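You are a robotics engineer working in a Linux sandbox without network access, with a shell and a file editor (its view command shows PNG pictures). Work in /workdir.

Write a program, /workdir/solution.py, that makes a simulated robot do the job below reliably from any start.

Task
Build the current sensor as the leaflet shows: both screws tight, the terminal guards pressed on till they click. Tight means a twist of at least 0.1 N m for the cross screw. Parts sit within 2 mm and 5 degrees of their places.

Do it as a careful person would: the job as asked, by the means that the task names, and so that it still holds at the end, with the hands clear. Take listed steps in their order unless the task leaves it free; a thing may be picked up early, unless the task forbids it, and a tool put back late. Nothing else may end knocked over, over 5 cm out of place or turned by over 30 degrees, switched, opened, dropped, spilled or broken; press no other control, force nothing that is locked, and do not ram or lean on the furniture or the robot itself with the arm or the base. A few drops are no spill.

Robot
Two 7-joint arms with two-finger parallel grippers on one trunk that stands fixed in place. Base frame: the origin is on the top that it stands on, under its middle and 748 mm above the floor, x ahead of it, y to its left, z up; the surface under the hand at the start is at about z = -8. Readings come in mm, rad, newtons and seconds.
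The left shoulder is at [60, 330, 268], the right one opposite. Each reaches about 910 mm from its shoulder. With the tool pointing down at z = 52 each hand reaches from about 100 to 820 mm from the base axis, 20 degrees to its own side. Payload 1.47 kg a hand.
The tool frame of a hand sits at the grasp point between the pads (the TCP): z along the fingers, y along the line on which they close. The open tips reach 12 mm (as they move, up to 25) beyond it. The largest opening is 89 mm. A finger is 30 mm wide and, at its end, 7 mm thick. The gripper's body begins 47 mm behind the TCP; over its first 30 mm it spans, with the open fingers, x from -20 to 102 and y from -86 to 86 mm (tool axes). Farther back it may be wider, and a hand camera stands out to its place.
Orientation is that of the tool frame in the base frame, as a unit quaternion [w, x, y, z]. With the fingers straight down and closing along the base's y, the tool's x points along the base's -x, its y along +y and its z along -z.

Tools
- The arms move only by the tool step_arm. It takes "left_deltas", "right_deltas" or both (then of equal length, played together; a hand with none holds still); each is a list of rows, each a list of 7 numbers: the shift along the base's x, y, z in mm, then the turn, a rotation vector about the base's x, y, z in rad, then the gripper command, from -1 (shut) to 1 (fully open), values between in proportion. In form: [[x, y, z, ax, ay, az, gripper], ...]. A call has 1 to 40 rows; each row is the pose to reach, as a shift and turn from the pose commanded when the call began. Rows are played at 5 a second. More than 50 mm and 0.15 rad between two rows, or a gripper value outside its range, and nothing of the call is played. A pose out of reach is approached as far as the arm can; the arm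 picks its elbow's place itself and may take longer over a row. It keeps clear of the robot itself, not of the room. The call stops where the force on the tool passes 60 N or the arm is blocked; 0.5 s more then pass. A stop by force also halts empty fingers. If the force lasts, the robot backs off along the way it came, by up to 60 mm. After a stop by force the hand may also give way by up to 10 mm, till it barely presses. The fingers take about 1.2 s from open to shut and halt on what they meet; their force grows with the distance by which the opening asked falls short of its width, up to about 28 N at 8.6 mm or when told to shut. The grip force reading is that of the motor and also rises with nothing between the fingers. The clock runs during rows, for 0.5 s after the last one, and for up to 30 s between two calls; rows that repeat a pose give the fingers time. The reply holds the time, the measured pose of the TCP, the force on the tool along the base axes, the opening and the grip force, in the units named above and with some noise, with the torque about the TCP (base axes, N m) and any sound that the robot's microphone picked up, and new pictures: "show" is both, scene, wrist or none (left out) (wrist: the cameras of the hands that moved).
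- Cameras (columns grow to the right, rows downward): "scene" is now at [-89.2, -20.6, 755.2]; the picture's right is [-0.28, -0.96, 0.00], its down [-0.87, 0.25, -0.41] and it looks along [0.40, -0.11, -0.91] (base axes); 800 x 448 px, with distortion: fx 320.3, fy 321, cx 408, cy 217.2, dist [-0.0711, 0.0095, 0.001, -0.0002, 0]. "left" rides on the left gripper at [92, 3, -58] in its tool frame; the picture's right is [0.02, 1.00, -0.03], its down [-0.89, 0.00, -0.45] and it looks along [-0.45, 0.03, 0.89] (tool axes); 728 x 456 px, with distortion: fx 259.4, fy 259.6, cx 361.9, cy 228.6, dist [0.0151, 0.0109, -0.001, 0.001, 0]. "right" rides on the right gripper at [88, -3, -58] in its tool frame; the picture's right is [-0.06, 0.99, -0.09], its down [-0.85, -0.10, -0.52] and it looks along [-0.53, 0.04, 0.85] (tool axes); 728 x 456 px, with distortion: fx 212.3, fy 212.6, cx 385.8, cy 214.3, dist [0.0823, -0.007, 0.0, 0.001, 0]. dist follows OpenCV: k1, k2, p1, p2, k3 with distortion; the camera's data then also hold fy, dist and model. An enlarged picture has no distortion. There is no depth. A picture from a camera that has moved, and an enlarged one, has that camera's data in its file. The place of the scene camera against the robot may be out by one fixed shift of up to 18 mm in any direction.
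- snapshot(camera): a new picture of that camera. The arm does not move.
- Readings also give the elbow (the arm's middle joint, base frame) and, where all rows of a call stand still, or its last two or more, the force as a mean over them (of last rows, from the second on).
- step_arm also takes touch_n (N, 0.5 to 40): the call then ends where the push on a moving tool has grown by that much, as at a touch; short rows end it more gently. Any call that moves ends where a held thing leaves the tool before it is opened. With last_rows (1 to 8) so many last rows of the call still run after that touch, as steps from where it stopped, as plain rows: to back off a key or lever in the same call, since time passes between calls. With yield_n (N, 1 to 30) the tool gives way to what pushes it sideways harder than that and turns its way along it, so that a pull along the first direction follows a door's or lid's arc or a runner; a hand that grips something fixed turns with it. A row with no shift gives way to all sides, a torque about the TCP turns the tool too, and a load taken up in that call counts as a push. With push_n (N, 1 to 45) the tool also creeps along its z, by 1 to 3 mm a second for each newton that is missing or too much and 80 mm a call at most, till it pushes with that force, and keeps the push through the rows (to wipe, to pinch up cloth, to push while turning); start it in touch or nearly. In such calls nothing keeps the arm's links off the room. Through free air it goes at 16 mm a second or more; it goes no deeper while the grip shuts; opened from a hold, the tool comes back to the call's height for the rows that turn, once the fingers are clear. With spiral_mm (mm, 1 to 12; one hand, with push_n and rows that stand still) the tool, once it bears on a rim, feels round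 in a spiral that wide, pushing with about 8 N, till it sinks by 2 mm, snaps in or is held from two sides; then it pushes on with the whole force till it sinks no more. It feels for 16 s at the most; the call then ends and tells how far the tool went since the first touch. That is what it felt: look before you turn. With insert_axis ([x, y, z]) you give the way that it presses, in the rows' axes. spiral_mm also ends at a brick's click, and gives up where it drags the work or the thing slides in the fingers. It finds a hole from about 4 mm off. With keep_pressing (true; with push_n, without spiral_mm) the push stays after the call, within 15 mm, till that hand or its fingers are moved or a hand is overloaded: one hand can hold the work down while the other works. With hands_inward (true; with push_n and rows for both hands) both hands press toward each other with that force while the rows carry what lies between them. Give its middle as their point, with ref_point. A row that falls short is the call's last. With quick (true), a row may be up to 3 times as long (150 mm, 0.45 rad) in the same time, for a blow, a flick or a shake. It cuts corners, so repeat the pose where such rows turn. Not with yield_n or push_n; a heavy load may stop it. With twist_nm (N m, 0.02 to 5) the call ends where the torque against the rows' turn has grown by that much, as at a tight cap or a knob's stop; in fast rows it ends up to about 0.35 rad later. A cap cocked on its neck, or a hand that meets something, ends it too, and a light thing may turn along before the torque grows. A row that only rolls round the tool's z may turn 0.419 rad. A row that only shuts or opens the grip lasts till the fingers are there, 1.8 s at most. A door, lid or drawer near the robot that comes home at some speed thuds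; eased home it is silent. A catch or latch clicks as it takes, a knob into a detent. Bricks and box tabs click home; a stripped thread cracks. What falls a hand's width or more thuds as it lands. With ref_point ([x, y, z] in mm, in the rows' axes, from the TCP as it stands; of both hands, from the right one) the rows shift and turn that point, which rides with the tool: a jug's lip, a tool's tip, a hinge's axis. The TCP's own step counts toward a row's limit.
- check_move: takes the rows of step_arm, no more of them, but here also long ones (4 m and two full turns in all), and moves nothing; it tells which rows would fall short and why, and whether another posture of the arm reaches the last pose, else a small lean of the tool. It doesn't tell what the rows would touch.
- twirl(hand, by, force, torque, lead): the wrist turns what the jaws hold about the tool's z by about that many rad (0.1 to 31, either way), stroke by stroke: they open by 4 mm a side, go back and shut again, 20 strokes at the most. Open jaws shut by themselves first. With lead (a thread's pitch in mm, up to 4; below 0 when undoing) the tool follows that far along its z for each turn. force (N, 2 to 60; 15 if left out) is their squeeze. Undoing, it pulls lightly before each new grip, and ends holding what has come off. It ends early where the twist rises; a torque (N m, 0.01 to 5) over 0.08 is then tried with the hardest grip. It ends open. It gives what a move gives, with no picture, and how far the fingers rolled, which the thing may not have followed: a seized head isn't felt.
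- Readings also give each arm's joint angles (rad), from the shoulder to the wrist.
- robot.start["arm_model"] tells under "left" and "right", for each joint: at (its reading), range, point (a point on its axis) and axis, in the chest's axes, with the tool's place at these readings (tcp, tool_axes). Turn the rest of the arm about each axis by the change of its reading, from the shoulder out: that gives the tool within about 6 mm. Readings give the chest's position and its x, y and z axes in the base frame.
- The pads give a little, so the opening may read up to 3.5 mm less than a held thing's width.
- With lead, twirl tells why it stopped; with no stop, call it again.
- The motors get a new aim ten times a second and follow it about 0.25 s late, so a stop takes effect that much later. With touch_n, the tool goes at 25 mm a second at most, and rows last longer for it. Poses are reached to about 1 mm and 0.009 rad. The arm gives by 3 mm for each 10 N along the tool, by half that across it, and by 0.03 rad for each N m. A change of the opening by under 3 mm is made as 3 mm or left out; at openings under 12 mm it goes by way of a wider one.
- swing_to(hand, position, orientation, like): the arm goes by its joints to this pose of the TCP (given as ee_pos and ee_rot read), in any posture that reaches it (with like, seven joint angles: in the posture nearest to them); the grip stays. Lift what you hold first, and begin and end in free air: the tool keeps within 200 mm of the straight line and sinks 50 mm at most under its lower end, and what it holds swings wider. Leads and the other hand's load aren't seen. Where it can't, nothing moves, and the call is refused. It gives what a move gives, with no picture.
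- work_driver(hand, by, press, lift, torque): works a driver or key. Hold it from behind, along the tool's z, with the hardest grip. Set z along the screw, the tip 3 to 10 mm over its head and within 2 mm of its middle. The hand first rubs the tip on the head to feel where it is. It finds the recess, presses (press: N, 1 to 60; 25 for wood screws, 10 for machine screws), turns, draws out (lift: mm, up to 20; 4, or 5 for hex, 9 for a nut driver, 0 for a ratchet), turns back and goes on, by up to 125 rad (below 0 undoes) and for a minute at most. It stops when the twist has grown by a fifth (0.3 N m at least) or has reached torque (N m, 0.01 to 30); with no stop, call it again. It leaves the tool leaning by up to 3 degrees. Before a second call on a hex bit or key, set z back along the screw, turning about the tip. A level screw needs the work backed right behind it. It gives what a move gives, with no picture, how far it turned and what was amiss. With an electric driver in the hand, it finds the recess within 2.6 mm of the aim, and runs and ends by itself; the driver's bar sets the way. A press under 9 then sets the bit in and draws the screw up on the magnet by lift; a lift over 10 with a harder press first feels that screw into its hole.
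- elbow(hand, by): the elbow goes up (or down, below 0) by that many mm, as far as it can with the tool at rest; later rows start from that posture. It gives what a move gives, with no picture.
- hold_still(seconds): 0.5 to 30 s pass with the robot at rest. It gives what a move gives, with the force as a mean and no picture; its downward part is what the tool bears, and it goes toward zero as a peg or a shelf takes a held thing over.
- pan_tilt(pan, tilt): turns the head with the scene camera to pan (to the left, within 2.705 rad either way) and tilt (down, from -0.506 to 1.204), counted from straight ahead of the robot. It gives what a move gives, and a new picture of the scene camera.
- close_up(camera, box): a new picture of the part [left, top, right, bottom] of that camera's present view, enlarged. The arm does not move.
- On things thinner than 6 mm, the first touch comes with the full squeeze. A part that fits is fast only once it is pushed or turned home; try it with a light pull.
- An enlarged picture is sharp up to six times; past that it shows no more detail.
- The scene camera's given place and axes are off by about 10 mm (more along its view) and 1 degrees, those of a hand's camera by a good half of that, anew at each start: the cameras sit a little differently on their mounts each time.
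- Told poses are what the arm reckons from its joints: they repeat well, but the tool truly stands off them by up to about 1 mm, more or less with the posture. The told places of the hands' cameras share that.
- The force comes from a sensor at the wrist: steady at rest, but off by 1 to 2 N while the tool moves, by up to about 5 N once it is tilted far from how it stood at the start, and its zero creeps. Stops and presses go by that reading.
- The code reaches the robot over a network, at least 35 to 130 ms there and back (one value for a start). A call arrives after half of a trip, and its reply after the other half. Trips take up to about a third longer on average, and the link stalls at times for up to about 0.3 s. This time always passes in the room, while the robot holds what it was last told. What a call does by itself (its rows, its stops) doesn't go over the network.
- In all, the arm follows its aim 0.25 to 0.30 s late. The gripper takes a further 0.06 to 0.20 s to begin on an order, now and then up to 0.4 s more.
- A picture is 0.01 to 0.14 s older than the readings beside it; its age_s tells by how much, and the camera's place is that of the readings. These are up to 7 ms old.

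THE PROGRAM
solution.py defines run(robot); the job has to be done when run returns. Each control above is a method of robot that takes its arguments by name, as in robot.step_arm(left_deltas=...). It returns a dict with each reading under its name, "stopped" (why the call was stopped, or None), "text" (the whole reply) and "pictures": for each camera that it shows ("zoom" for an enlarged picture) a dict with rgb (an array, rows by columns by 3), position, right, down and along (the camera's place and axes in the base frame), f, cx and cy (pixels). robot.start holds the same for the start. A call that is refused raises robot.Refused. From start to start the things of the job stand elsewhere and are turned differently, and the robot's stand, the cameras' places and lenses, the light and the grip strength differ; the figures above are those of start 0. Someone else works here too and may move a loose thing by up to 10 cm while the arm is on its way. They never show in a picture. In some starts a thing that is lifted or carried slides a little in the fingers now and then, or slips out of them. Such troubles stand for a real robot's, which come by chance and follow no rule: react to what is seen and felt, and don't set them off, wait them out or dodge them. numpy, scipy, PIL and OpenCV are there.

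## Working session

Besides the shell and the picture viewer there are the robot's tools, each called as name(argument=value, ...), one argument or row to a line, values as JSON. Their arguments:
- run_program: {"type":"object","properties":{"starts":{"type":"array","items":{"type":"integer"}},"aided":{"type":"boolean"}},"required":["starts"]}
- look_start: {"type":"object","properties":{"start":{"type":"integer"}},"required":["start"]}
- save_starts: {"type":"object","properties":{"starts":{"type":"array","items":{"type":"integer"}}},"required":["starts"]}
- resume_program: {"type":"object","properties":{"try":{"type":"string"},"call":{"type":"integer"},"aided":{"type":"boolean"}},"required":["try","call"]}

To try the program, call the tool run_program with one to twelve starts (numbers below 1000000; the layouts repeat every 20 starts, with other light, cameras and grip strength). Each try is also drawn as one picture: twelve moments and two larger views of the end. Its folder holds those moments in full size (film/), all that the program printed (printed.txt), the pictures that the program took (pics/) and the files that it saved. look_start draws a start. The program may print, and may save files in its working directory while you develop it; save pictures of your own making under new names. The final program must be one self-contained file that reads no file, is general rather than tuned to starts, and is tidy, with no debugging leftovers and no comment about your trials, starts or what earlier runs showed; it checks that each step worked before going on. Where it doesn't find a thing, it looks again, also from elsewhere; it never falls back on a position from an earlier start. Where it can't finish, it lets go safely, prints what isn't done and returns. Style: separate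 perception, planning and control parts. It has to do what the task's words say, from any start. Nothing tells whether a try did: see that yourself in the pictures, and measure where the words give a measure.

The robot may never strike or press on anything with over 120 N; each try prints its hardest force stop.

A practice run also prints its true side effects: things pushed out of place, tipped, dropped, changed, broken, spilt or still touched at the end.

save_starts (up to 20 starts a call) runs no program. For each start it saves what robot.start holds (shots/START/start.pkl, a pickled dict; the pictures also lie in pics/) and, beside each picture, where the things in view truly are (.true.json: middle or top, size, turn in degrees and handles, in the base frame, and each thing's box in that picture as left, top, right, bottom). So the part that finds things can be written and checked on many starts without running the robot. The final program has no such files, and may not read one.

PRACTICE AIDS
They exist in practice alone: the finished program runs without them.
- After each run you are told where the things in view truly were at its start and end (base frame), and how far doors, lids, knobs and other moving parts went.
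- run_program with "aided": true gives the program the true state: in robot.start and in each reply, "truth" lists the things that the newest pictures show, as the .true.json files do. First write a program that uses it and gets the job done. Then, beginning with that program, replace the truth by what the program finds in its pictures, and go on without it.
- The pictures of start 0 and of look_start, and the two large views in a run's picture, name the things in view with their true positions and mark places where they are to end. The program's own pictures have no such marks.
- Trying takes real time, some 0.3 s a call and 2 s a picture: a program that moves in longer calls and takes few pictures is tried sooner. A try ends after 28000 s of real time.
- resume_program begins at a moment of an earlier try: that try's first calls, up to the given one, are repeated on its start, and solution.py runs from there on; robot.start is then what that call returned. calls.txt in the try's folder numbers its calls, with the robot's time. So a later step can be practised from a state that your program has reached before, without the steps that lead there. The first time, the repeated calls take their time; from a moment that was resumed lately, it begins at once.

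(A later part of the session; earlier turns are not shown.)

```bash
cd /workdir && cat src/00_head.py src/10_geom.py src/15_shape.py src/16_models.py src/17_kinds.py
```

```text
"""Builds the current sensor: cores, bars, sensing blocks, board, hood, screws, terminal guards."""
import functools
import itertools
import operator

import cv2
import numpy as np
from scipy import ndimage
from scipy.optimize import least_squares
from scipy.spatial import ConvexHull, cKDTree
from scipy.spatial.distance import cdist
from scipy.spatial.transform import Rotation
# ----------------------------------------------------------------------------------------------
# Geometry (poses are 4 x 4 matrices, lengths in mm)
# ----------------------------------------------------------------------------------------------

EX, EY, EZ = np.eye(3)
AXES = (EX, EY, EZ, -EX, -EY, -EZ)
QUARTER = np.pi / 2
first = operator.itemgetter(0)


def best_of(scored, count):
    return sorted(scored, key=first, reverse=True)[:count]


def unit(v):
    v = np.asarray(v, float)
    return v / (np.linalg.norm(v, axis=-1, keepdims=True) + 1e-12)


def norm(v):
    return float(np.linalg.norm(v))


def wrap(angle, period=2 * np.pi):
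    return (angle + period / 2) % period - period / 2


def rot(vector):
    return cv2.Rodrigues(np.asarray(vector, float))[0]


def rotvec(matrix):
    return Rotation.from_matrix(matrix[:3, :3]).as_rotvec()


def pose(position=(0, 0, 0), rotation=None):
    T = np.eye(4)
    T[:3, 3] = position
    if rotation is not None:
        T[:3, :3] = rotation
    return T


def turn(vector):
    return pose(rotation=rot(vector))


def inverse(T):
    return pose(-T[:3, :3].T @ T[:3, 3], T[:3, :3].T)


def apply(T, points):
    return np.asarray(points, float) @ T[:3, :3].T + T[:3, 3]


def shifted(T, shift):
    return pose(T[:3, 3] + shift, T[:3, :3])


def heading(T):
    return float(np.arctan2(T[1, 0], T[0, 0]))


def tilt(T):
    return float(np.arccos(np.clip(T[2, 2], -1, 1)))


def difference(A, B):
    """The shift and the rotation vector that lead from pose A to pose B."""
    return B[:3, 3] - A[:3, 3], rotvec(B[:3, :3] @ A[:3, :3].T)


def tool_down(position, yaw, pitch=0.0):
    """A tool pose with the fingers down and its x along yaw; pitch leans the hand away from its camera."""
    return pose(position, rot(EZ * yaw) @ rot(EY * -pitch) @ np.diag([1.0, -1.0, -1.0]))
# ----------------------------------------------------------------------------------------------
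# Models of the things
# ----------------------------------------------------------------------------------------------

class Shape:
    """A rigid thing as convex solids, with samples of the edges that a camera can see on it."""

    def __init__(self, spacing=2.0, fringe=-0.06, roughness=0.25):
        self.spacing, self.fringe, self.roughness = spacing, fringe, roughness
        self.points, self.tangents = np.zeros((0, 3)), np.zeros((0, 3))
        self.rounds = np.zeros((0, 4))
        self.solids, self.corners = [], []

    def _fractions(self, length, least=1):
        n = max(least, int(length / self.spacing + 0.371))
        return (np.arange(n) + 0.5) / n

    def _add(self, points, tangents):
        self.points = np.vstack([self.points, points])
        self.tangents = np.vstack([self.tangents, np.broadcast_to(tangents, points.shape)])

    def line(self, a, b):
        a, b = np.array(a, float), np.array(b, float)
        self._add(a + self._fractions(norm(b - a))[:, None] * (b - a), unit(b - a))

    def loop(self, corners):
        for a, b in zip(corners, np.roll(corners, 1, 0)):
            self.line(a, b)

    def circle(self, x, y, z, radius):
        angles = 2 * np.pi * self._fractions(2 * np.pi * radius, 12)
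        ring = np.stack([np.cos(angles), np.sin(angles), 0 * angles], 1)
        self._add((x, y, z) + radius * ring, np.cross(EZ, ring))

    def solid(self, corners):
        corners = np.array(corners, float)
        self.solids.append(np.unique(ConvexHull(corners).equations.round(6), axis=0))
        self.corners.append(corners)

    def prism(self, outline, low, high, edges="tbs"):
        """An upright solid; edges names those that show: t(op), b(ottom), s(ides)."""
        bottom, top = lifted(outline, low), lifted(outline, high)
        self.solid([*bottom, *top])
        if "t" in edges:
            self.loop(top)
        if "b" in edges:
            self.loop(bottom)
        if "s" in edges:
            for a, b in zip(bottom, top):
                self.line(a, b)

    def cylinder(self, x, y, low, high, radius, top_radius=None, edges="ts"):
        top_radius = radius if top_radius is None else top_radius
        self.solid([*lifted(disc(x, y, radius), low), *lifted(disc(x, y, top_radius), high)])
        if "t" in edges:
            self.circle(x, y, high, top_radius)
        if "b" in edges:
            self.circle(x, y, low, radius)
        if "s" in edges:
            a, b = np.array([x, y, low, radius]), np.array([x, y, high, top_radius])
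            self.rounds = np.vstack([self.rounds, a + self._fractions(high - low, 2)[:, None] * (b - a)])

    def scaled(self, scale):
        copy = Shape(self.spacing, self.fringe, self.roughness)
        copy.points, copy.tangents, copy.rounds = self.points * scale, self.tangents, self.rounds * scale
        copy.solids = [planes * (1, 1, 1, scale) for planes in self.solids]
        copy.corners = [corners * scale for corners in self.corners]
        return copy

    def bounds(self):
        corners = np.vstack(self.corners)
        return np.array([corners.min(0), corners.max(0)])

    @property
    def box(self):
        return np.array(box_corners(*self.bounds.T))

    def edges(self, eye):
        """Edge samples and their tangents, with the outlines of round parts as seen from eye."""
        centres, radii = self.rounds[:, :3], self.rounds[:, 3:]
        side = radii * unit(np.cross(EZ, eye - centres))
        return (np.vstack([self.points, centres + side, centres - side]),
                np.vstack([self.tangents, np.tile(EZ, (2 * len(centres), 1))]))

    def hides(self, points, eye, grown):
        """Which points lie behind the solids, grown by so many mm, as seen from eye."""
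        hidden = np.zeros(len(points), bool)
        for planes in self.solids:
            far = planes[:, :3] @ eye + planes[:, 3] - grown
            if far.max() < 0:
                continue
            near = points @ planes[:, :3].T + planes[:, 3] - grown
            crossing = near / np.where(np.abs(near - far) < 1e-9, 1e-9, near - far)
            enters = np.where(near > 0, np.where(far > 0, 2, crossing), 0).max(1)
            leaves = np.where((far > 0) & (near <= 0), crossing, 1).min(1)
            hidden |= enters < leaves
        return hidden

    def distance(self, points):
        """About how far points lie outside the solids (below 0: inside)."""
        return np.min([(points @ planes[:, :3].T + planes[:, 3]).max(-1) for planes in self.solids], 0)


def lifted(outline, z):
    return np.array([(x, y, z) for x, y in outline], float)


def disc(x, y, radius):
    return [(x + radius * np.cos(a), y + radius * np.sin(a)) for a in np.arange(12) * np.pi / 6]


def rectangle(half_x, half_y, x=0.0, y=0.0, chamfer=0.0):
    corners = []
    for k, (sx, sy) in enumerate(((1, 1), (-1, 1), (-1, -1), (1, -1))):
        pair = [(x + sx * half_x, y + sy * (half_y - chamfer)), (x + sx * (half_x - chamfer), y + sy * half_y)]
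        corners += pair[::-1 if k % 2 else 1] if chamfer else pair[:1]
    return corners
SIGNS = (-1, 1)

# Sizes at scale 1. The base's x runs along it, its y toward the two pins, its z up from its underside.
PITCH, STUD_Y, PIN, SCREW_X = 42.52, 41.6, (21.26, 14.18), 70.4
FLOOR_Z, PEDESTAL_Z, STUD_Z, LEDGE_Z, TOWER_Z = 3.8, 10.45, 23.16, 28.3, 32.43
BAR_THICKNESS, GUARD_HEIGHT, HOOD_HEIGHT, HOOD_WALL, HOOD_PAD = 3.75, 13.0, 21.6, 2.84, 5.65
CONNECTOR_Y, CONNECTOR_RADIUS = -7.55, 7.0
HEAD_RADIUS, HEAD_HEIGHT, SHANK, SHAFT = 5.15, 3.8, 11.33, 92.0
PLATE_THICKNESS = 10.0
FULL_GAP = 88.8


def base_shape():
    s = Shape(2.5)
    s.prism(rectangle(81.2, 49.08), 0, FLOOR_Z, "t")
    for x in (-PITCH, 0, PITCH):
        s.loop(lifted(rectangle(17.05, 10.73, x), 7.93))
        s.loop(lifted(rectangle(15.3, 8.75, x), 7.93))
        for k in SIGNS:
            s.prism(rectangle(8.34, 7.89, x, k * 40.21), FLOOR_Z, PEDESTAL_Z, "ts")
            s.cylinder(x, k * STUD_Y, PEDESTAL_Z + 4, STUD_Z - 1, 2.82, edges="s")
            s.circle(x, k * STUD_Y, STUD_Z, 1.89)
    for k in SIGNS:
        s.cylinder(k * PIN[0], PIN[1], FLOOR_Z, LEDGE_Z, 3.73)
        s.cylinder(k * PIN[0], PIN[1], LEDGE_Z, 33.0, 1.86, edges="s")
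        s.prism(rectangle(7.12, 23.26, k * SCREW_X, 0, 1.9), FLOOR_Z, TOWER_Z, "ts")
        s.prism(rectangle(1.79, 20.69, k * 61.48), FLOOR_Z, LEDGE_Z, "ts")
        s.circle(k * SCREW_X, 0, TOWER_Z - 0.6, 2.9)
    return s


def fixture_shape():
    """The blue plate with its frame; the origin lies on the plate, under the base."""
    s = Shape(4.0)
    x, y = 87.55, 53.45
    s.prism(rectangle(x + 24.5, y + 12.5), -PLATE_THICKNESS, 0, "t")
    s.loop(lifted(rectangle(x, y), 4.55))
    s.loop(lifted(rectangle(x + 8.82, y + 8.82, chamfer=3.08), 4.55))
    for k in SIGNS:
        s.prism(rectangle(4.4, y + 5.7, k * (x + 4.41)), 0, 4.55, "")
        s.prism(rectangle(x + 5.7, 4.4, 0, k * (y + 4.41)), 0, 4.55, "")
        for j in SIGNS:
            s.cylinder(k * (x + 16.79), j * (y + 0.67), 0, 2.62, 4.38, edges="t")
    return s


def core_shape():
    s = Shape(1.0)
    x, y, gap, floor, top = 14.12, 7.52, 8.52, 5.62, 22.65
    outline = [(-x, 0), (x, 0), (x, top), (gap, top), (gap, floor), (-gap, floor), (-gap, top), (-x, top)]
    for k in SIGNS:
        s.loop([(a, k * y, b) for a, b in outline])
        s.prism(rectangle((x - gap) / 2, y, k * (x + gap) / 2), 0, top, "")
    for a, b in outline:
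        s.line((a, -y, b), (a, y, b))
    s.prism(rectangle(x, y), 0, floor, "")
    return s


def bar_shape():
    s = Shape(1.5)
    s.prism(rectangle(50.17, 7.64, chamfer=1.9), 0, BAR_THICKNESS, "tb")
    for k in SIGNS:
        for z in (0, BAR_THICKNESS):
            s.circle(k * STUD_Y, 0, z, 3.1)
    return s


def block_shape():
    s = Shape(1.0)
    for k in SIGNS:
        s.prism(rectangle(12.15, 1.2, 0, k * 9.04), 0.2, 13.35)
    s.prism(rectangle(8.12, 7.84), 0, 13.6, "tb")
    for x in (-4.26, 0, 4.26):
        s.loop(lifted(rectangle(1.19, 3.8, x), 13.6))
    return s


def board_shape():
    s = Shape(2.0)
    s.prism(rectangle(62.45, 20.79, chamfer=1.9), 0, 1.9, "t")
    for k in SIGNS:
        s.circle(k * PIN[0], PIN[1], 1.9, 2.24)
        s.prism(rectangle(3.88, 2.88, k * 42.45, -1.89), 1.9, 2.88, "t")
    s.cylinder(0, CONNECTOR_Y, 1.9, 17.8, CONNECTOR_RADIUS, edges="s")
    for radius in (4.75, 6.15):
        s.circle(0, CONNECTOR_Y, 19.1, radius)
    return s


def hood_shape():
    s = Shape(2.5)
    x, y = 80.83, 26.5
    s.prism(rectangle(x, y), HOOD_HEIGHT - HOOD_WALL, HOOD_HEIGHT, "t")
    s.circle(0, CONNECTOR_Y, HOOD_HEIGHT, 8.34)
    for k in SIGNS:
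        s.circle(k * SCREW_X, 0, HOOD_HEIGHT, 3.27)
        s.prism(rectangle(x, HOOD_WALL / 2, 0, k * (y - HOOD_WALL / 2)), 0, HOOD_HEIGHT, "")
        s.prism(rectangle(8.7, y, k * (x - 8.7)), HOOD_HEIGHT - HOOD_PAD, HOOD_HEIGHT, "")
        s.line((-x, k * y, 0), (x, k * y, 0))
        for j in SIGNS:
            s.line((j * x, k * y, 0), (j * x, k * y, HOOD_HEIGHT))
    return s


def guard_shape():
    s = Shape(1.5)
    s.prism(rectangle(54.2, 6.55, chamfer=1.9), 0, GUARD_HEIGHT)
    for x in (-PITCH, 0, PITCH):
        s.circle(x, 0, 0, 3.25)
    return s


def screw_shape():
    """The origin lies under the head, z points from the tip to the head."""
    s = Shape(0.6)
    s.cylinder(0, 0, 0, HEAD_HEIGHT - 1, HEAD_RADIUS, edges="sb")
    s.cylinder(0, 0, HEAD_HEIGHT - 1, HEAD_HEIGHT, HEAD_RADIUS, 4.07, edges="t")
    s.cylinder(0, 0, 1 - SHANK, 0, 2.79, edges="s")
    s.cylinder(0, 0, -SHANK, 1 - SHANK, 1.94, 2.79, edges="b")
    return s


def driver_shape():
    """The origin lies at the handle's front end, z points from the tip to the handle, which is flatter along x."""
    s = Shape(2.0, roughness=1.0)
    profile = [(2, 11.0), (7, 12.2), (17, 11.2), (24, 11.6), (44, 14.8), (64, 15.4), (88, 15.5), (97, 12.5), (102, 5.0)]
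    for (low, radius), (high, top_radius) in zip(profile, profile[1:]):
        s.cylinder(0, 0, low, high, radius, top_radius, "st" if high == 24 else "s")
    s.circle(0, 0, 85.5, 15.6)
    s.cylinder(0, 0, -SHAFT, 2, 2.6, edges="s")
    s.corners = [corners * (0.92, 1, 1) for corners in s.corners]
    return s


def tip_shape():
    """The screwdriver's shaft; the origin lies at its point."""
    s = Shape(0.6)
    s.cylinder(0, 0, 0, 3.2, 0.6, 2.45, edges="sb")
    s.cylinder(0, 0, 3.2, 13.6, 2.45, edges="st")
    s.spacing = 1.5
    s.cylinder(0, 0, 13.6, SHAFT - 25, 2.6, edges="s")
    return s


def rack_shape(half_span, half_length, height):
    s = Shape(2.5)
    for k in SIGNS:
        s.prism(rectangle(4.0, half_length, k * half_span), 0, height)
    s.prism(rectangle(half_span - 4.0, 4.0), 0, 4.0, "tb")
    return s


def holder_shape():
    s = Shape(1.5)
    s.prism(rectangle(34.1, 13.3, chamfer=1.9), 0, 13.25, "tb")
    for k in SIGNS:
        s.circle(k * 17.0, 0, 12.5, 3.2)
    return s


def tip_reach(gap):
    """How far the fingertips reach beyond the TCP at this opening."""
    return np.sqrt(55.0 ** 2 - (gap / 2 - 9.0) ** 2) - 30.0


def fingers_shape():
    """The pads and plates of the fully open fingers, in the tool frame."""
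    s = Shape(1.0)
    for k, (face, half, end, radius) in itertools.product(SIGNS, ((44.7, 14.8, 10.45, 2.9), (51.72, 16.07, 11.86, 4.2))):
        arc = [(half - radius * (1 - np.cos(a)), end - radius * (1 - np.sin(a))) for a in np.linspace(0, np.pi / 2, 4)]
        outline = [(half, -18), *arc, *[(-x, z) for x, z in arc[::-1]], (-half, -18)]
        front, back = ([(x, k * y, z) for x, z in outline] for y in (face, 46.4))
        s.solid(front + back)
        for a, b in [*zip(front, front[1:]), (front[3], back[3])]:
            s.line(a, b)
    return s


def box_corners(x, y, z):
    return list(itertools.product(x, y, z))


def hand_boxes(gap):
    """The gripper as boxes in the tool frame: finger plates, their backs, links, body and camera."""
    tip, boxes = tip_reach(gap), []
    for x, y, z in (((-16, 16), (0, 7), (tip - 40, tip)), ((-8, 8), (7, 13.5), (tip - 40, tip - 8)),
                    ((-15, 15), (1, 34), (-50, tip - 41))):
        boxes += [(x, sorted(k * (gap / 2 + v) for v in y), z) for k in SIGNS]
    width = 62 + 0.27 * gap
    return boxes + [((-22, 22), (-54, 54), (-80, -47)), ((-10, 10), (-width, width), (-90, -40)),
                    ((-40, 40), (-50, 50), (-165, -80)), ((66, 104), (-20, 20), (-96, -56))]


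@functools.lru_cache(None)
def hand_shape(gap):
    s = Shape(fringe=0.7)
    s.gap = gap  # DEV
    for box in hand_boxes(gap):
        s.solid(box_corners(*box))
    return s
NONE = (0, 0)
HALF_TURN = turn(np.pi * EZ)


class Kind:
    """A kind of thing: its model, how it looks from above and how it may lie.

    A pattern lists frames round one middle: colour, weight, outer half sizes and inner half sizes.
    A rest is a height and a turn; odd rests are those of a thing that has tumbled.
    """

    def __init__(self, name, count, shape, pattern, rests=((0, (0, 0, 0)),), odd_rests=(), same=(HALF_TURN,), sized=True):
        self.name, self.count, self.shape, self.pattern, self.sized = name, count, shape, pattern, sized
        self.rests, self.odd_rests = rests, odd_rests
        self.colour = pattern[0][0]
        self.symmetries = [np.eye(4), *same]
        self.rest = turn(rests[0][1])
        self.small = np.ptp(shape.bounds, axis=0).max() < 40


def rack_kind(name, half_span, half_length, height):
    rails = (half_span + 4, half_length), (half_span - 4, 99)
    pattern = (("light", 1.2, *rails), ("light", -0.6, (half_span - 8, half_length), (99, 8)),
               ("light", -0.6, (half_span + 18, half_length + 14), (half_span + 10, half_length + 6)))
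    return Kind(name, 1, rack_shape(half_span, half_length, height), pattern, sized=False)


SCREW_LEAN = 1.32
ON_OTHER_FACES = [(0, k * QUARTER * EX) for k in (1, 2)] + [(0, QUARTER * EY)]
CORE = Kind("core", 3, core_shape(),
            (("other", 1, (11, 8), NONE), ("other", -0.7, (31, 28), (23, 20)), ("blue", -1, (11, 8), NONE),
             ("warm", -1, (11, 8), NONE), ("light", -0.35, (11, 8), NONE)), odd_rests=ON_OTHER_FACES)
BAR = Kind("bar", 3, bar_shape(), (("warm", 1, (47, 5), NONE), ("warm", -0.6, (60, 15), (53, 10))),
           [(0, 0 * EY), (12, 0 * EY), (0, 0.13 * EY), (0, -0.13 * EY), (0, 0.21 * EY), (0, -0.21 * EY)],
           [(0, k * angle * EX) for k in SIGNS for angle in (0.6, 0.95)] + [(0, QUARTER * EX)],
           (HALF_TURN, turn(np.pi * EX), turn(np.pi * EY)))
BLOCK = Kind("sensing block", 3, block_shape(), (("blue", 1.1, (11, 9), NONE), ("blue", -1, (27, 25), (20, 18))),
             odd_rests=ON_OTHER_FACES)
BOARD = Kind("board", 1, board_shape(), (("laminate", 1.2, (60, 19), NONE), ("laminate", -1, (71, 29), (65, 23))),
             [(0, 0 * EY), (4, 0 * EY), (10, 0 * EY)] + [(0, k * v) for k in SIGNS for v in (0.1 * EY, 0.17 * EX)],
             same=())
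HOOD = Kind("hood", 1, hood_shape(), (("light", 1, (78, 24), NONE), ("light", -0.9, (100, 46), (92, 38))), same=())
SCREW = Kind("screw", 2, screw_shape(),
             (("other", 1.1, (4, 4), NONE), ("other", -0.8, (16, 16), (11, 11)), ("blue", -1, (4, 4), NONE),
              ("warm", -1, (4, 4), NONE)), [(0, SCREW_LEAN * EY)], [(0, np.pi * EY)], same=())
GUARD = Kind("terminal guard", 2, guard_shape(), (("warm", 1, (52, 6), NONE), ("warm", -0.6, (66, 19), (59, 13))),
             odd_rests=[(0, k * 0.11 * EY) for k in SIGNS] + [(10, 0 * EY)])
DRIVER = Kind("screwdriver", 1, driver_shape().scaled(0.99),
              (("dark", 0.5, (28, 11), NONE), ("warm", 0.7, (50, 8), (34, 99)), ("warm", -1, (25, 11), NONE)),
              [(0, QUARTER * EY)], same=())
HOLDER = Kind("screw holder", 1, holder_shape(), (("light", 1, (32, 12), NONE), ("light", -1.5, (47, 27), (40, 20))),
              sized=False)
KINDS = (rack_kind("bar rack", 28.1, 62.2, 12.0), rack_kind("board rack", 45.1, 20.0, 10.0), HOLDER, DRIVER,
         HOOD, BOARD, GUARD, BAR, BLOCK, CORE, SCREW)
FIXTURE_PATTERN = (("dark", 0.3, (78, 46), NONE), ("blue", -0.4, (78, 46), NONE), ("light", 0.25, (96, 62), (88, 54)),
                   ("dark", -0.2, (96, 62), (88, 54)), ("blue", 0.45, (111, 60), (98, 60)),
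                   ("blue", -0.3, (125, 80), (114, 72)))
```

```bash
cd /workdir && cat src/18_world.py src/20_picture.py src/22_colour.py
```

```text
CERTAIN, SURE, LIKELY, ODD_REST_DOUBT = 0.68, 0.55, 0.33, 0.12


class Thing:
    """A thing on the table: its kind, its model and the pose in which it was last seen."""

    def __init__(self, kind, shape, T, trust=1.0):
        self.kind, self.shape, self.pose, self.trust = kind, shape, T, trust
        self.seat = None
        self.tight = False

    @property
    def centre(self):
        return apply(self.pose, np.mean(self.shape.bounds, 0))

    @property
    def radius(self):
        return norm(np.diff(self.shape.bounds, axis=0)) / 2

    @property
    def screen(self):
        return self.shape, self.pose


def box_distance(points, low, high):
    outside = np.maximum(np.subtract(low, points), points - high)
    return np.linalg.norm(np.maximum(outside, 0), axis=-1) + np.minimum(outside.max(-1), 0)


def post_distance(points, x, y, radius, top):
    return np.maximum(np.hypot(points[..., 0] - x, points[..., 1] - y) - radius, points[..., 2] - top)


def mast_distance(points):
    """How far points are from the mast that bears the scene camera, with its foot and bracket."""
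    lean = -0.14 * np.maximum(points[..., 2] - 100, 0)
    return np.min([post_distance(points, 0, 0, 50, 38), post_distance(points, 0, 0, 37, 100),
                   box_distance(points, (-105, -21, 80), (75, 21, 107)), post_distance(points, lean, 0, 28, 900),
                   np.linalg.norm(points - (-110, 0, 760), axis=-1) - 90], 0)


def column_distance(points, sides=SIGNS):
    """How far points are from the columns on which the arms stand."""
    return np.min([[post_distance(points, 60, 330 * k, 52, 330), post_distance(points, 60, 330 * k, 64, 25),
                    post_distance(points, -5, 330 * k, 45, 70),
                    box_distance(points, (-30, 330 * k - 66, -20), (137, 330 * k + 66, 0))] for k in sides], (0, 1))


class Backdrop:
    """The leaflet, the bins and the shelves behind the fixture, as a field of distances in the fixture's frame."""

    STEP, NEAREST, SHELVES = 10.0, 130.0, 430.0
    X, Y, Z = np.arange(-750, 751, STEP), np.arange(-100, 451, STEP), np.arange(-10, 401, STEP)

    def __init__(self, front=165.0, bins=False):
        """For each x, front tells at which y the table ends being free, and bins whether a bin stands there."""
        depth = self.Y - np.broadcast_to(front, self.X.shape)[:, None]
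        heights = np.where(np.reshape(bins, (-1, 1)), 100, np.minimum(1.5 * depth, 290))
        heights = np.where(self.Y >= self.SHELVES, 1e3, np.where(depth < 0, -99, heights))
        self.field = ndimage.distance_transform_edt(self.Z > heights[..., None], self.STEP) - 3

    def distance(self, points):
        cells = (np.reshape(points, (-1, 3)) - (self.X[0], self.Y[0], self.Z[0])) / self.STEP
        return ndimage.map_coordinates(self.field, cells.T, order=1, mode="nearest").reshape(np.shape(points)[:-1])


class World:
    """What is known about the table and the things on it."""

    def __init__(self):
        self.table = -5.0
        self.scale = 1.0
        self.fixture, self.base = Thing(None, fixture_shape(), np.eye(4)), Thing(None, base_shape(), np.eye(4))
        self.things = [self.fixture, self.base]
        self.backdrop = Backdrop()
        self.base_home = self.driver_home = None
        self.surveyed = False
        self.empty_spots = []

    def resize(self, scale):
        self.base.shape = self.base.shape.scaled(scale / self.scale)
        self.scale = scale

    def shape(self, kind):
        return kind.shape.scaled(self.scale if kind.sized else 1.0)

    def loose(self, kind):
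        return [thing for thing in self.things if thing.kind is kind and thing.seat is None]

    def fitted(self, kind=None):
        return [thing for thing in self.things if thing.seat is not None and kind in (None, thing.kind)]

    def forget(self, thing):
        self.things.remove(thing)
        self.surveyed = False

    def take_note(self, found):
        """Adds things that were found; of each kind the likeliest stay."""
        found = [t for t in found if all(t.kind is not kind or norm((t.centre - spot)[:2]) > 12
                                         for kind, spot in self.empty_spots)]
        for kind in KINDS:
            known = [t for t in self.loose(kind) if all(norm(t.centre - f.centre) > 14 for f in found if f.kind is kind)]
            ranked = sorted(known + [t for t in found if t.kind is kind], key=lambda t: -t.trust)
            self.things = [t for t in self.things if t not in self.loose(kind)]
            self.things += ranked[:kind.count - len(self.fitted(kind))]

    def on_fixture(self, point):
        return (np.abs(apply(inverse(self.fixture.pose), point)) < self.fixture.shape.bounds[1])[:2].all()

    def near(self, point, reach, skip=()):
        return [t for t in self.things if t not in skip and norm(t.centre - point) < reach + t.radius]

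    def move_base(self, T):
        self.base.pose = T
        for thing in self.fitted():
            thing.pose = T @ thing.seat

    def backdrop_distance(self, points):
        return self.backdrop.distance(apply(inverse(self.fixture.pose), points))

    def is_open(self, point):
        """Whether a part could lie at this point of the table."""
        point = np.append(point[:2], self.table)
        free = min(mast_distance(point), column_distance(point), self.backdrop_distance(point), point[0] + 40)
        return free > 3 and abs(apply(inverse(self.fixture.pose), point)[0]) < 620

    def room_distance(self, points):
        """How far points are from the table top and from all that is tall, but for the arms."""
        return np.min([points[..., 2] - self.table, mast_distance(points), self.backdrop_distance(points)], 0)

    def distance(self, points, skip=()):
        """How far points are from the room, the arms' columns and the boxes round the things."""
        found = np.minimum(self.room_distance(points), column_distance(points))
        low = points[..., 2] < self.table + 130
        for thing in self.things:
            if thing not in skip and low.any():
                local = apply(inverse(thing.pose), points[low])
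                found[low] = np.minimum(found[low], box_distance(local, *thing.shape.bounds))
        return found
# ----------------------------------------------------------------------------------------------
# Perception: pictures and the fit of edge models to them
# ----------------------------------------------------------------------------------------------

class Picture:
    """A picture with its lens and the pose of its camera."""

    DIRECTIONS = 8

    def __init__(self, data, camera, name):
        self.rgb = data["rgb"]
        self.camera = camera
        self.name = name
        self.focal = np.array([data["f"], data.get("fy", data["f"])], float)
        self.centre = np.array([data["cx"], data["cy"]], float)
        self.dist = np.array(data.get("dist", np.zeros(5)), float)
        self.size = np.array(self.rgb.shape[1::-1])
        self.screens, self.balls = [], np.zeros((0, 4))
        self._cache = {}

    @property
    def eye(self):
        return self.camera[:3, 3]

    def pixels(self, local):
        """Pixels of points given in the camera's frame; points out of sight land far outside."""
        depth = local[..., 2:]
        p = local[..., :2] / np.maximum(depth, 1e-3)
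        if self.dist.any():
            k1, k2, p1, p2, k3 = self.dist
            x, y = p[..., :1], p[..., 1:]
            r2 = np.minimum(x * x + y * y, 5.0)
            p = p * (1 + r2 * (k1 + r2 * (k2 + r2 * k3))) + (r2 < 5) * np.concatenate(
                [2 * p1 * x * y + p2 * (r2 + 2 * x * x), p1 * (r2 + 2 * y * y) + 2 * p2 * x * y], -1)
        return np.where(depth > 1, np.clip(p * self.focal + self.centre, -1e4, 1e4), -1e4)

    def project(self, points):
        return self.pixels(apply(inverse(self.camera), points))

    def contains(self, pixels, margin=0):
        return ((pixels >= margin) & (pixels <= self.size - 1 - margin)).all(-1)

    def rays(self, pixels):
        p = (np.asarray(pixels, float) - self.centre) / self.focal
        if self.dist.any():
            p = cv2.undistortPoints(p.reshape(-1, 1, 2), np.eye(3), self.dist).reshape(p.shape)
        return unit(np.concatenate([p, np.ones_like(p[..., :1])], -1)) @ self.camera[:3, :3].T

    def at_height(self, pixels, z):
        rays = self.rays(pixels)
        return self.eye + rays * (z - self.eye[2]) / np.minimum(rays[..., 2:], -1e-3)

    def density(self, point):
        """Pixels for each mm at that point."""
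        return self.focal[0] / max(apply(inverse(self.camera), point)[2], 20.0)

    def spread(self, point, length):
        """A length at that point in pixels, rounded to one of a few steps."""
        return min((2, 3, 4, 6, 9, 13), key=lambda n: abs(n - length * self.density(point)))

    def colours(self, points, image=None):
        return lookup(self.rgb if image is None else image, self.project(points))

    def tones(self, blur):
        """The picture on a scale on which edges between dark faces count, too."""
        key = ("tones", blur)
        if key not in self._cache:
            smooth = cv2.GaussianBlur(self.rgb.astype(np.float32), (0, 0), blur)
            self._cache[key] = smooth
        return self._cache[key]

    def edge_maps(self, spread):
        """For each direction of a normal, how clearly an edge runs within spread pixels (0 to 1)."""
        key = ("edges", spread)
        if key not in self._cache:
            tones = self.tones(1.0)
            level = np.sqrt(tones.mean(2) + 20) / 12
            gx, gy = (cv2.Sobel(tones, cv2.CV_32F, *d, scale=1 / 8) for d in ((1, 0), (0, 1)))
            xx, yy, xy = (gx * gx).sum(2), (gy * gy).sum(2), (gx * gy).sum(2)
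            power = (xx + yy) / level ** 2
            strength = power / (power + 25 + 6 * np.median(power[::4, ::4]))
            angle = np.arctan2(2 * xy, xx - yy)
            disc = cv2.getStructuringElement(cv2.MORPH_ELLIPSE, (spread // 2 * 2 + 1,) * 2)
            maps = []
            for k in range(self.DIRECTIONS):
                match = np.maximum(np.cos(angle - np.float32(2 * np.pi * k / self.DIRECTIONS)), 0) ** 3
                maps.append(cv2.GaussianBlur(cv2.dilate(strength * match, disc), (0, 0), 0.3 + spread / 2))
            self._cache[key] = np.stack(maps)
        return self._cache[key]

    def cropped(self, points, margin):
        """The part of the picture round these points."""
        pixels, rim = self.project(points), margin * self.density(np.mean(points, 0))
        low = np.clip(pixels.min(0) - rim, 0, self.size - 16).astype(int)
        high = np.clip(pixels.max(0) + rim, low + 16, self.size).astype(int)
        (f, fy), (cx, cy) = self.focal, self.centre - low
        data = dict(rgb=self.rgb[low[1]:high[1], low[0]:high[0]], f=f, fy=fy, cx=cx, cy=cy, dist=self.dist)
        part = Picture(data, self.camera, self.name)
        part.screens = self.screens
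        return part


def pieced(tiles, whole):
    """Joins enlarged pictures taken from one place, each as bright as it is in the whole view."""
    f = np.median([t.focal[0] for t in tiles])
    low = np.floor(np.min([-t.centre / t.focal * f for t in tiles], 0))
    size = np.ceil(np.max([(t.size - t.centre) / t.focal * f for t in tiles], 0) - low).astype(int)
    rgb = np.zeros((size[1], size[0], 3), np.uint8)
    for t in tiles:
        ratio = f / t.focal
        warp = np.column_stack([np.diag(ratio), -t.centre * ratio - low])
        probes = np.array(list(itertools.product(np.linspace(0.05, 0.95, 20), repeat=2))) * t.size
        gain = np.median((whole.colours(t.eye + 1e3 * t.rays(probes)) + 1.0) / (lookup(t.rgb, probes) + 1.0), 0)
        evened = np.clip(t.rgb * gain.astype(np.float32), 1, 255).astype(np.uint8)
        cv2.warpAffine(evened, warp, size.tolist(), rgb, cv2.INTER_LINEAR, cv2.BORDER_TRANSPARENT)
    joined = Picture(dict(rgb=rgb, f=f, cx=-low[0], cy=-low[1]), whole.camera, whole.name)
    joined.screens, joined.balls = whole.screens, whole.balls
    return joined


def lookup(image, pixels):
    """The image's values at these pixels, interpolated."""
    flat = np.asarray(pixels, np.float32).reshape(-1, 2)
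    padded = np.zeros((len(flat) // 1024 + 1, 1024, 2), np.float32)
    padded.reshape(-1, 2)[:len(flat)] = flat
    values = cv2.remap(image, padded, None, cv2.INTER_LINEAR, borderMode=cv2.BORDER_REPLICATE)
    return values.reshape(-1, *image.shape[2:])[:len(flat)].reshape(*np.shape(pixels)[:-1], *image.shape[2:])


def unscreened(picture, points, screens=()):
    """Which points the camera sees past the hands and past the screens, given as (shape, pose)."""
    seen = picture.contains(picture.project(points), 3)
    for shape, T in [*picture.screens, *screens]:
        back = inverse(T)
        seen[seen] = ~shape.hides(apply(back, points[seen]), apply(back, picture.eye), shape.fringe)
    return seen


def visible_edges(picture, shape, T, screens=()):
    """The edge samples of a shape at pose T that the picture shows: their places and pixel normals."""
    eye = apply(inverse(T), picture.eye)
    points, tangents = shape.edges(eye)
    seen = ~shape.hides(points, eye, -0.06)
    seen[seen] = unscreened(picture, apply(T, points[seen]), screens)
    seen &= np.abs((unit(points - eye) * tangents).sum(1)) < 0.96
    points, tangents = points[seen], tangents[seen]
    along = unit(picture.project(apply(T, points + 0.1 * tangents)) - picture.project(apply(T, points)))
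    return points, along @ np.array([[0.0, 1.0], [-1.0, 0.0]])


def edge_candidates(picture, pixels, normals, reach, count=4):
    """The clearest colour steps along each normal: their offsets in pixels and their clarity (0 to 1)."""
    step = max(reach / 20, 0.5)
    blur = 0.7 if step < 0.8 else 1.0 if step < 1.6 else 2.0
    offsets = np.arange(-np.ceil(reach / step) - 2, np.ceil(reach / step) + 3) * step
    across = np.stack([-normals[:, 1], normals[:, 0]], 1)
    line = pixels[:, None] + offsets[:, None] * normals[:, None]
    profile = np.mean([lookup(picture.tones(blur), line + k * across[:, None]) for k in (-1.5, 0, 1.5)], 0)
    slope = np.linalg.norm(profile[:, 2:] - profile[:, :-2], axis=2) / (2 * step)
    before, here, after = slope[:, :-2], slope[:, 1:-1], slope[:, 2:]
    contrast = here * np.hypot(blur, 0.8) / np.sqrt(profile[:, 2:-2].mean(2) + 20)
    peaks = np.where((here > before) & (here >= after) & picture.contains(line[:, 2:-2], 1), contrast, 0)
    exact = offsets[2:-2] + step * np.clip(0.5 * (before - after) / np.minimum(before - 2 * here + after, -1e-6), -1, 1)
    best = np.argsort(-peaks, 1)[:, :count]
    peaks = np.take_along_axis(peaks, best, 1)
    clarity = peaks ** 2 / (peaks ** 2 + 0.4 ** 2) * np.sqrt(peaks / (peaks[:, :1] + 1e-9))
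    return np.take_along_axis(exact, best, 1), np.where(peaks > 0.12, clarity, 0)


class Sighting:
    """The edge samples of one shape in one picture, each with the colour steps found near it."""

    def __init__(self, picture, shape, T, reach, screens=()):
        self.picture = picture
        self.points, self.normals = visible_edges(picture, shape, T, screens)
        self.density = picture.density(apply(T, self.points.mean(0) if len(self.points) else np.zeros(3)))
        self.pixels = picture.project(apply(T, self.points))
        self.offsets, self.clarity = edge_candidates(picture, self.pixels, self.normals,
                                                     max(reach * self.density, 2.5))

    def moved(self, local):
        """How far the samples lie from where they were, along their normals, in pixels."""
        return ((self.picture.pixels(local) - self.pixels) * self.normals).sum(1)

    def match(self, moved, tolerance):
        """For each sample the way to the likeliest colour step in pixels, and the trust in it."""
        gaps = self.offsets - moved[:, None]
        trust = self.clarity * np.exp(-0.5 * (gaps / max(tolerance * self.density, 0.8)) ** 2)
        best = trust.argmax(1)[:, None]
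        return np.take_along_axis(gaps, best, 1)[:, 0], np.take_along_axis(trust, best, 1)[:, 0]


def settle(sightings, model, x, sigma, tolerance):
    """Gauss-Newton steps on x (prior: 0, give or take sigma); model(x) gives each sighting's camera points."""
    moved = [s.moved(p) for s, p in zip(sightings, model(x))]
    free = np.flatnonzero(sigma > 0)
    columns = []
    for i in free:
        nudge = np.eye(len(x))[i] * sigma[i] * 1e-3
        columns.append(np.concatenate([s.moved(p) - m for s, p, m in zip(sightings, model(x + nudge), moved)]) * 1e3)
    J = np.stack(columns, 1)
    cuts = np.cumsum([len(m) for m in moved])[:-1]
    start, change = x[free] / sigma[free], np.zeros(len(free))
    for width in tolerance * np.array([1.6, 1.3, 1.0, 1.0]):
        gaps, weights = [], []
        for s, m, d in zip(sightings, moved, np.split(J @ change, cuts)):
            gap, trust = s.match(m + d, width)
            gaps.append(gap)
            weights.append(trust / (1 + (max(width, 0.2) * s.density) ** 2))
        weighted = J.T * np.concatenate(weights)
        information = weighted @ J + np.eye(len(free))
        change += np.linalg.solve(information, weighted @ np.concatenate(gaps) - start - change)
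    x, doubt = x.copy(), np.zeros(len(x))
    x[free] += change * sigma[free]
    doubt[free] = np.sqrt(np.diag(np.linalg.inv(information))) * sigma[free]
    return x, doubt


def nudged(T, x):
    """Pose T shifted by x[:3] and turned by x[3:6], in its own axes."""
    return T @ pose(x[:3], rot(x[3:6]))


class Fit:
    """A pose found in pictures, with the share of the model's edges that they confirm."""

    def __init__(self, T, support, doubt):
        self.pose, self.support, self.doubt = T, support, doubt


def support(sightings, points, tolerance):
    """The share of the edges that the pictures confirm; edges of rare directions count for more."""
    trust = np.concatenate([s.match(s.moved(p), tolerance)[1] for s, p in zip(sightings, points)])
    bins = []
    for k, s in enumerate(sightings):
        directions = (s.normals @ (1, 1j)) ** 2
        bins.append(4 * k + np.round(np.angle(directions * directions.sum().conjugate()) / QUARTER).astype(int) % 4)
    bins = np.concatenate(bins)
    weights = (np.bincount(bins)[bins] + 8.0) ** -0.5
    return float(trust @ weights / max(weights.sum(), 4))


def fit_pose(pictures, shape, prior, sigma, reach=2.0, screens=(), frame=None):
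    """Refines a pose; sigma tells how far it may be off along and about the axes of frame (else: of the base)."""
    frame = pose(apply(prior, shape.bounds.mean(0))) if frame is None else frame
    inside, x = inverse(frame) @ prior, np.zeros(6)
    while True:
        sightings = [Sighting(p, shape, nudged(frame, x) @ inside, reach, screens) for p in pictures]

        def model(x):
            return [apply(inverse(s.picture.camera) @ nudged(frame, x) @ inside, s.points) for s in sightings]

        x, doubt = settle(sightings, model, x, np.asarray(sigma, float), reach / 3)
        if reach <= 0.6:
            break
        reach = max(reach * 0.55, 0.6)
    return Fit(nudged(frame, x) @ inside, support(sightings, model(x), shape.roughness), doubt)


def best_shift(picture, shape, T, reach, screens=(), spread=2):
    """Slides the shape's edges over the picture: the best score and the pose, at the same height, that gives it."""
    points, normals = visible_edges(picture, shape, T, screens)
    origin = picture.project(T[:3, 3])
    if len(points) < 12:
        return 0.0, T
    thin = len(points) // 250 + 1
    pixels = np.round(picture.project(apply(T, points[::thin]))).astype(int)
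    bins = np.round(np.arctan2(normals[::thin, 1], normals[::thin, 0]) / np.pi * Picture.DIRECTIONS).astype(int)
    n = int(np.ceil(reach * picture.density(T[:3, 3]) / spread))
    steps = np.arange(-n, n + 1) * spread
    columns = np.clip(pixels[:, :1] + steps, 0, picture.size[0] - 1)
    rows = np.clip(pixels[:, 1:] + steps, 0, picture.size[1] - 1)
    maps = picture.edge_maps(spread)
    scores = maps[bins[:, None, None] % Picture.DIRECTIONS, rows[:, :, None], columns[:, None, :]].mean(0)
    row, column = np.unravel_index(scores.argmax(), scores.shape)
    return float(scores.max()), pose(picture.at_height(origin + (steps[column], steps[row]), T[2, 3]), T[:3, :3])
# ----------------------------------------------------------------------------------------------
# Perception: finding things by their colour and outline
# ----------------------------------------------------------------------------------------------

def ramp(values, low, high):
    return np.clip((values - low) / (high - low), 0, 1)


class PlanView:
    """A picture laid out on a level plane, with a map (0 to 1) for each kind of colour."""

    def __init__(self, picture, low, high, z, step):
        self.picture, self.z, self.step = picture, z, step
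        xs, ys = (np.arange(a, b, step) for a, b in zip(low, high))
        self.points = np.stack([*np.meshgrid(xs, ys), np.full((len(ys), len(xs)), z)], -1)
        pixels = picture.project(self.points)
        self.rgb = lookup(cv2.blur(picture.rgb, (3, 3)), pixels).astype(np.float32)
        self.shown = picture.contains(pixels) & self.rgb.any(2)
        r, g, b = np.moveaxis(self.rgb, 2, 0)
        greenness = (g - r) / (g + r + 20)
        self.mat = self.mat_colour(self.shown & (greenness > 0.1) & (g > 0.85 * b))
        mat_r, mat_g, _ = np.moveaxis(self.mat, 2, 0)
        green = ramp(greenness * (mat_g + mat_r + 20) / np.maximum(mat_g - mat_r, 5), 0.35, 0.75)
        blue = ramp((b - g) / (b + g + 20), 0.06, 0.2) * ramp((b - r) / (b + r + 20), 0.1, 0.25)
        warm = ramp((r - b) / (r + b + 20), 0.14, 0.28) * ramp((r - g) / (r + g + 20), 0.0, 0.04)
        grey = (1 - green) * (1 - blue) * (1 - warm)
        ratios = np.log((self.rgb + 12) / (self.mat + 12))
        tint = np.hypot(ratios[..., 0] - ratios[..., 1], ratios[..., 2] - ratios[..., 1])
        value = self.rgb.max(2) / mat_g
        maps = dict(blue=blue, warm=warm, grey=grey, light=grey * ramp(value, 0.65, 0.95),
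                    dark=ramp(value, 0.8, 0.55) * (1 - blue) * (1 - warm),
                    other=ramp(np.hypot(tint, 0.6 * ratios[..., 1]), 0.1, 0.28))
        maps["laminate"] = maps["other"] * ramp(greenness, 0.05, 0.12) * (1 - blue) * ramp(value, 1.2, 1.0)
        self.maps = {name: (values * self.shown).astype(np.float32) for name, values in maps.items()}

    def mat_colour(self, greenish):
        """The colour that the bare mat has at each place, with its shadows and its sheen."""
        typical = np.median(self.rgb[greenish], 0) if greenish.any() else np.array([60, 150, 110], np.float32)
        ratios = np.log((self.rgb + 12) / (typical + 12))
        bare = greenish & (np.abs(ratios[..., 2] - ratios[..., 1]) < 0.14) & (ratios[..., 1] > -0.9)
        size = np.maximum(np.array(bare.shape[::-1]) * self.step // 8, 2).astype(int).tolist()
        sums = cv2.resize(np.dstack([self.rgb, np.ones_like(bare)]) * bare[..., None], size, interpolation=cv2.INTER_AREA)
        sums = cv2.GaussianBlur(sums, (0, 0), 3.5) + 0.01 * np.append(typical, 1)
        return cv2.resize((sums[..., :3] / sums[..., 3:]).astype(np.float32), bare.shape[::-1])

    def blank(self, *things):
        """Takes what these things cover out of the colour maps."""
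        for thing in things:
            for corners in thing.shape.corners:
                rays = apply(thing.pose, corners) - self.picture.eye
                shadow = self.picture.eye + rays * (self.z - self.picture.eye[2]) / np.minimum(rays[:, 2:], -1)
                cells = cv2.convexHull(np.round((shadow - self.points[0, 0])[:, :2] / self.step).astype(np.int32))
                for values in self.maps.values():
                    cv2.fillConvexPoly(values, cells, 0)

    def matches(self, pattern, yaws, scale=1.0):
        """For each place the best score of the pattern, and its yaw."""
        n = int(max(np.hypot(*outer) for _, _, outer, _ in pattern) * scale / self.step) + 1
        xs, ys = np.meshgrid(*[np.arange(-n, n + 1) * self.step / scale] * 2)
        best, best_yaw = np.full(self.shown.shape, -9.0), np.zeros(self.shown.shape)
        for yaw in yaws:
            u, v = np.abs(xs * np.cos(yaw) + ys * np.sin(yaw)), np.abs(ys * np.cos(yaw) - xs * np.sin(yaw))
            kernels = {}
            for colour, weight, *sizes in pattern:
                outer, inner = (ramp(np.minimum(a - u, b - v) / self.step, -0.5, 0.5) * (a > 0) for a, b in sizes)
                frame = np.maximum(outer - inner, 0)
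                kernels[colour] = kernels.get(colour, 0) + weight * frame / frame.sum()
            score = sum(cv2.filter2D(self.maps[c], -1, k, borderType=cv2.BORDER_CONSTANT) for c, k in kernels.items())
            best_yaw[score > best] = yaw
            best = np.maximum(best, score)
        return best, best_yaw

    def peaks(self, pattern, yaws, scale, least, apart, count):
        """The best places of a pattern, as scores and poses."""
        score, yaw = self.matches(pattern, yaws, scale)
        tops = (score == ndimage.maximum_filter(score, int(2 * apart / self.step) | 1)) & (score > least)
        cells = sorted(map(tuple, np.argwhere(tops)), key=lambda cell: -score[cell])[:count]
        return [(float(score[cell]), pose(self.points[cell], rot(EZ * yaw[cell]))) for cell in cells]
```

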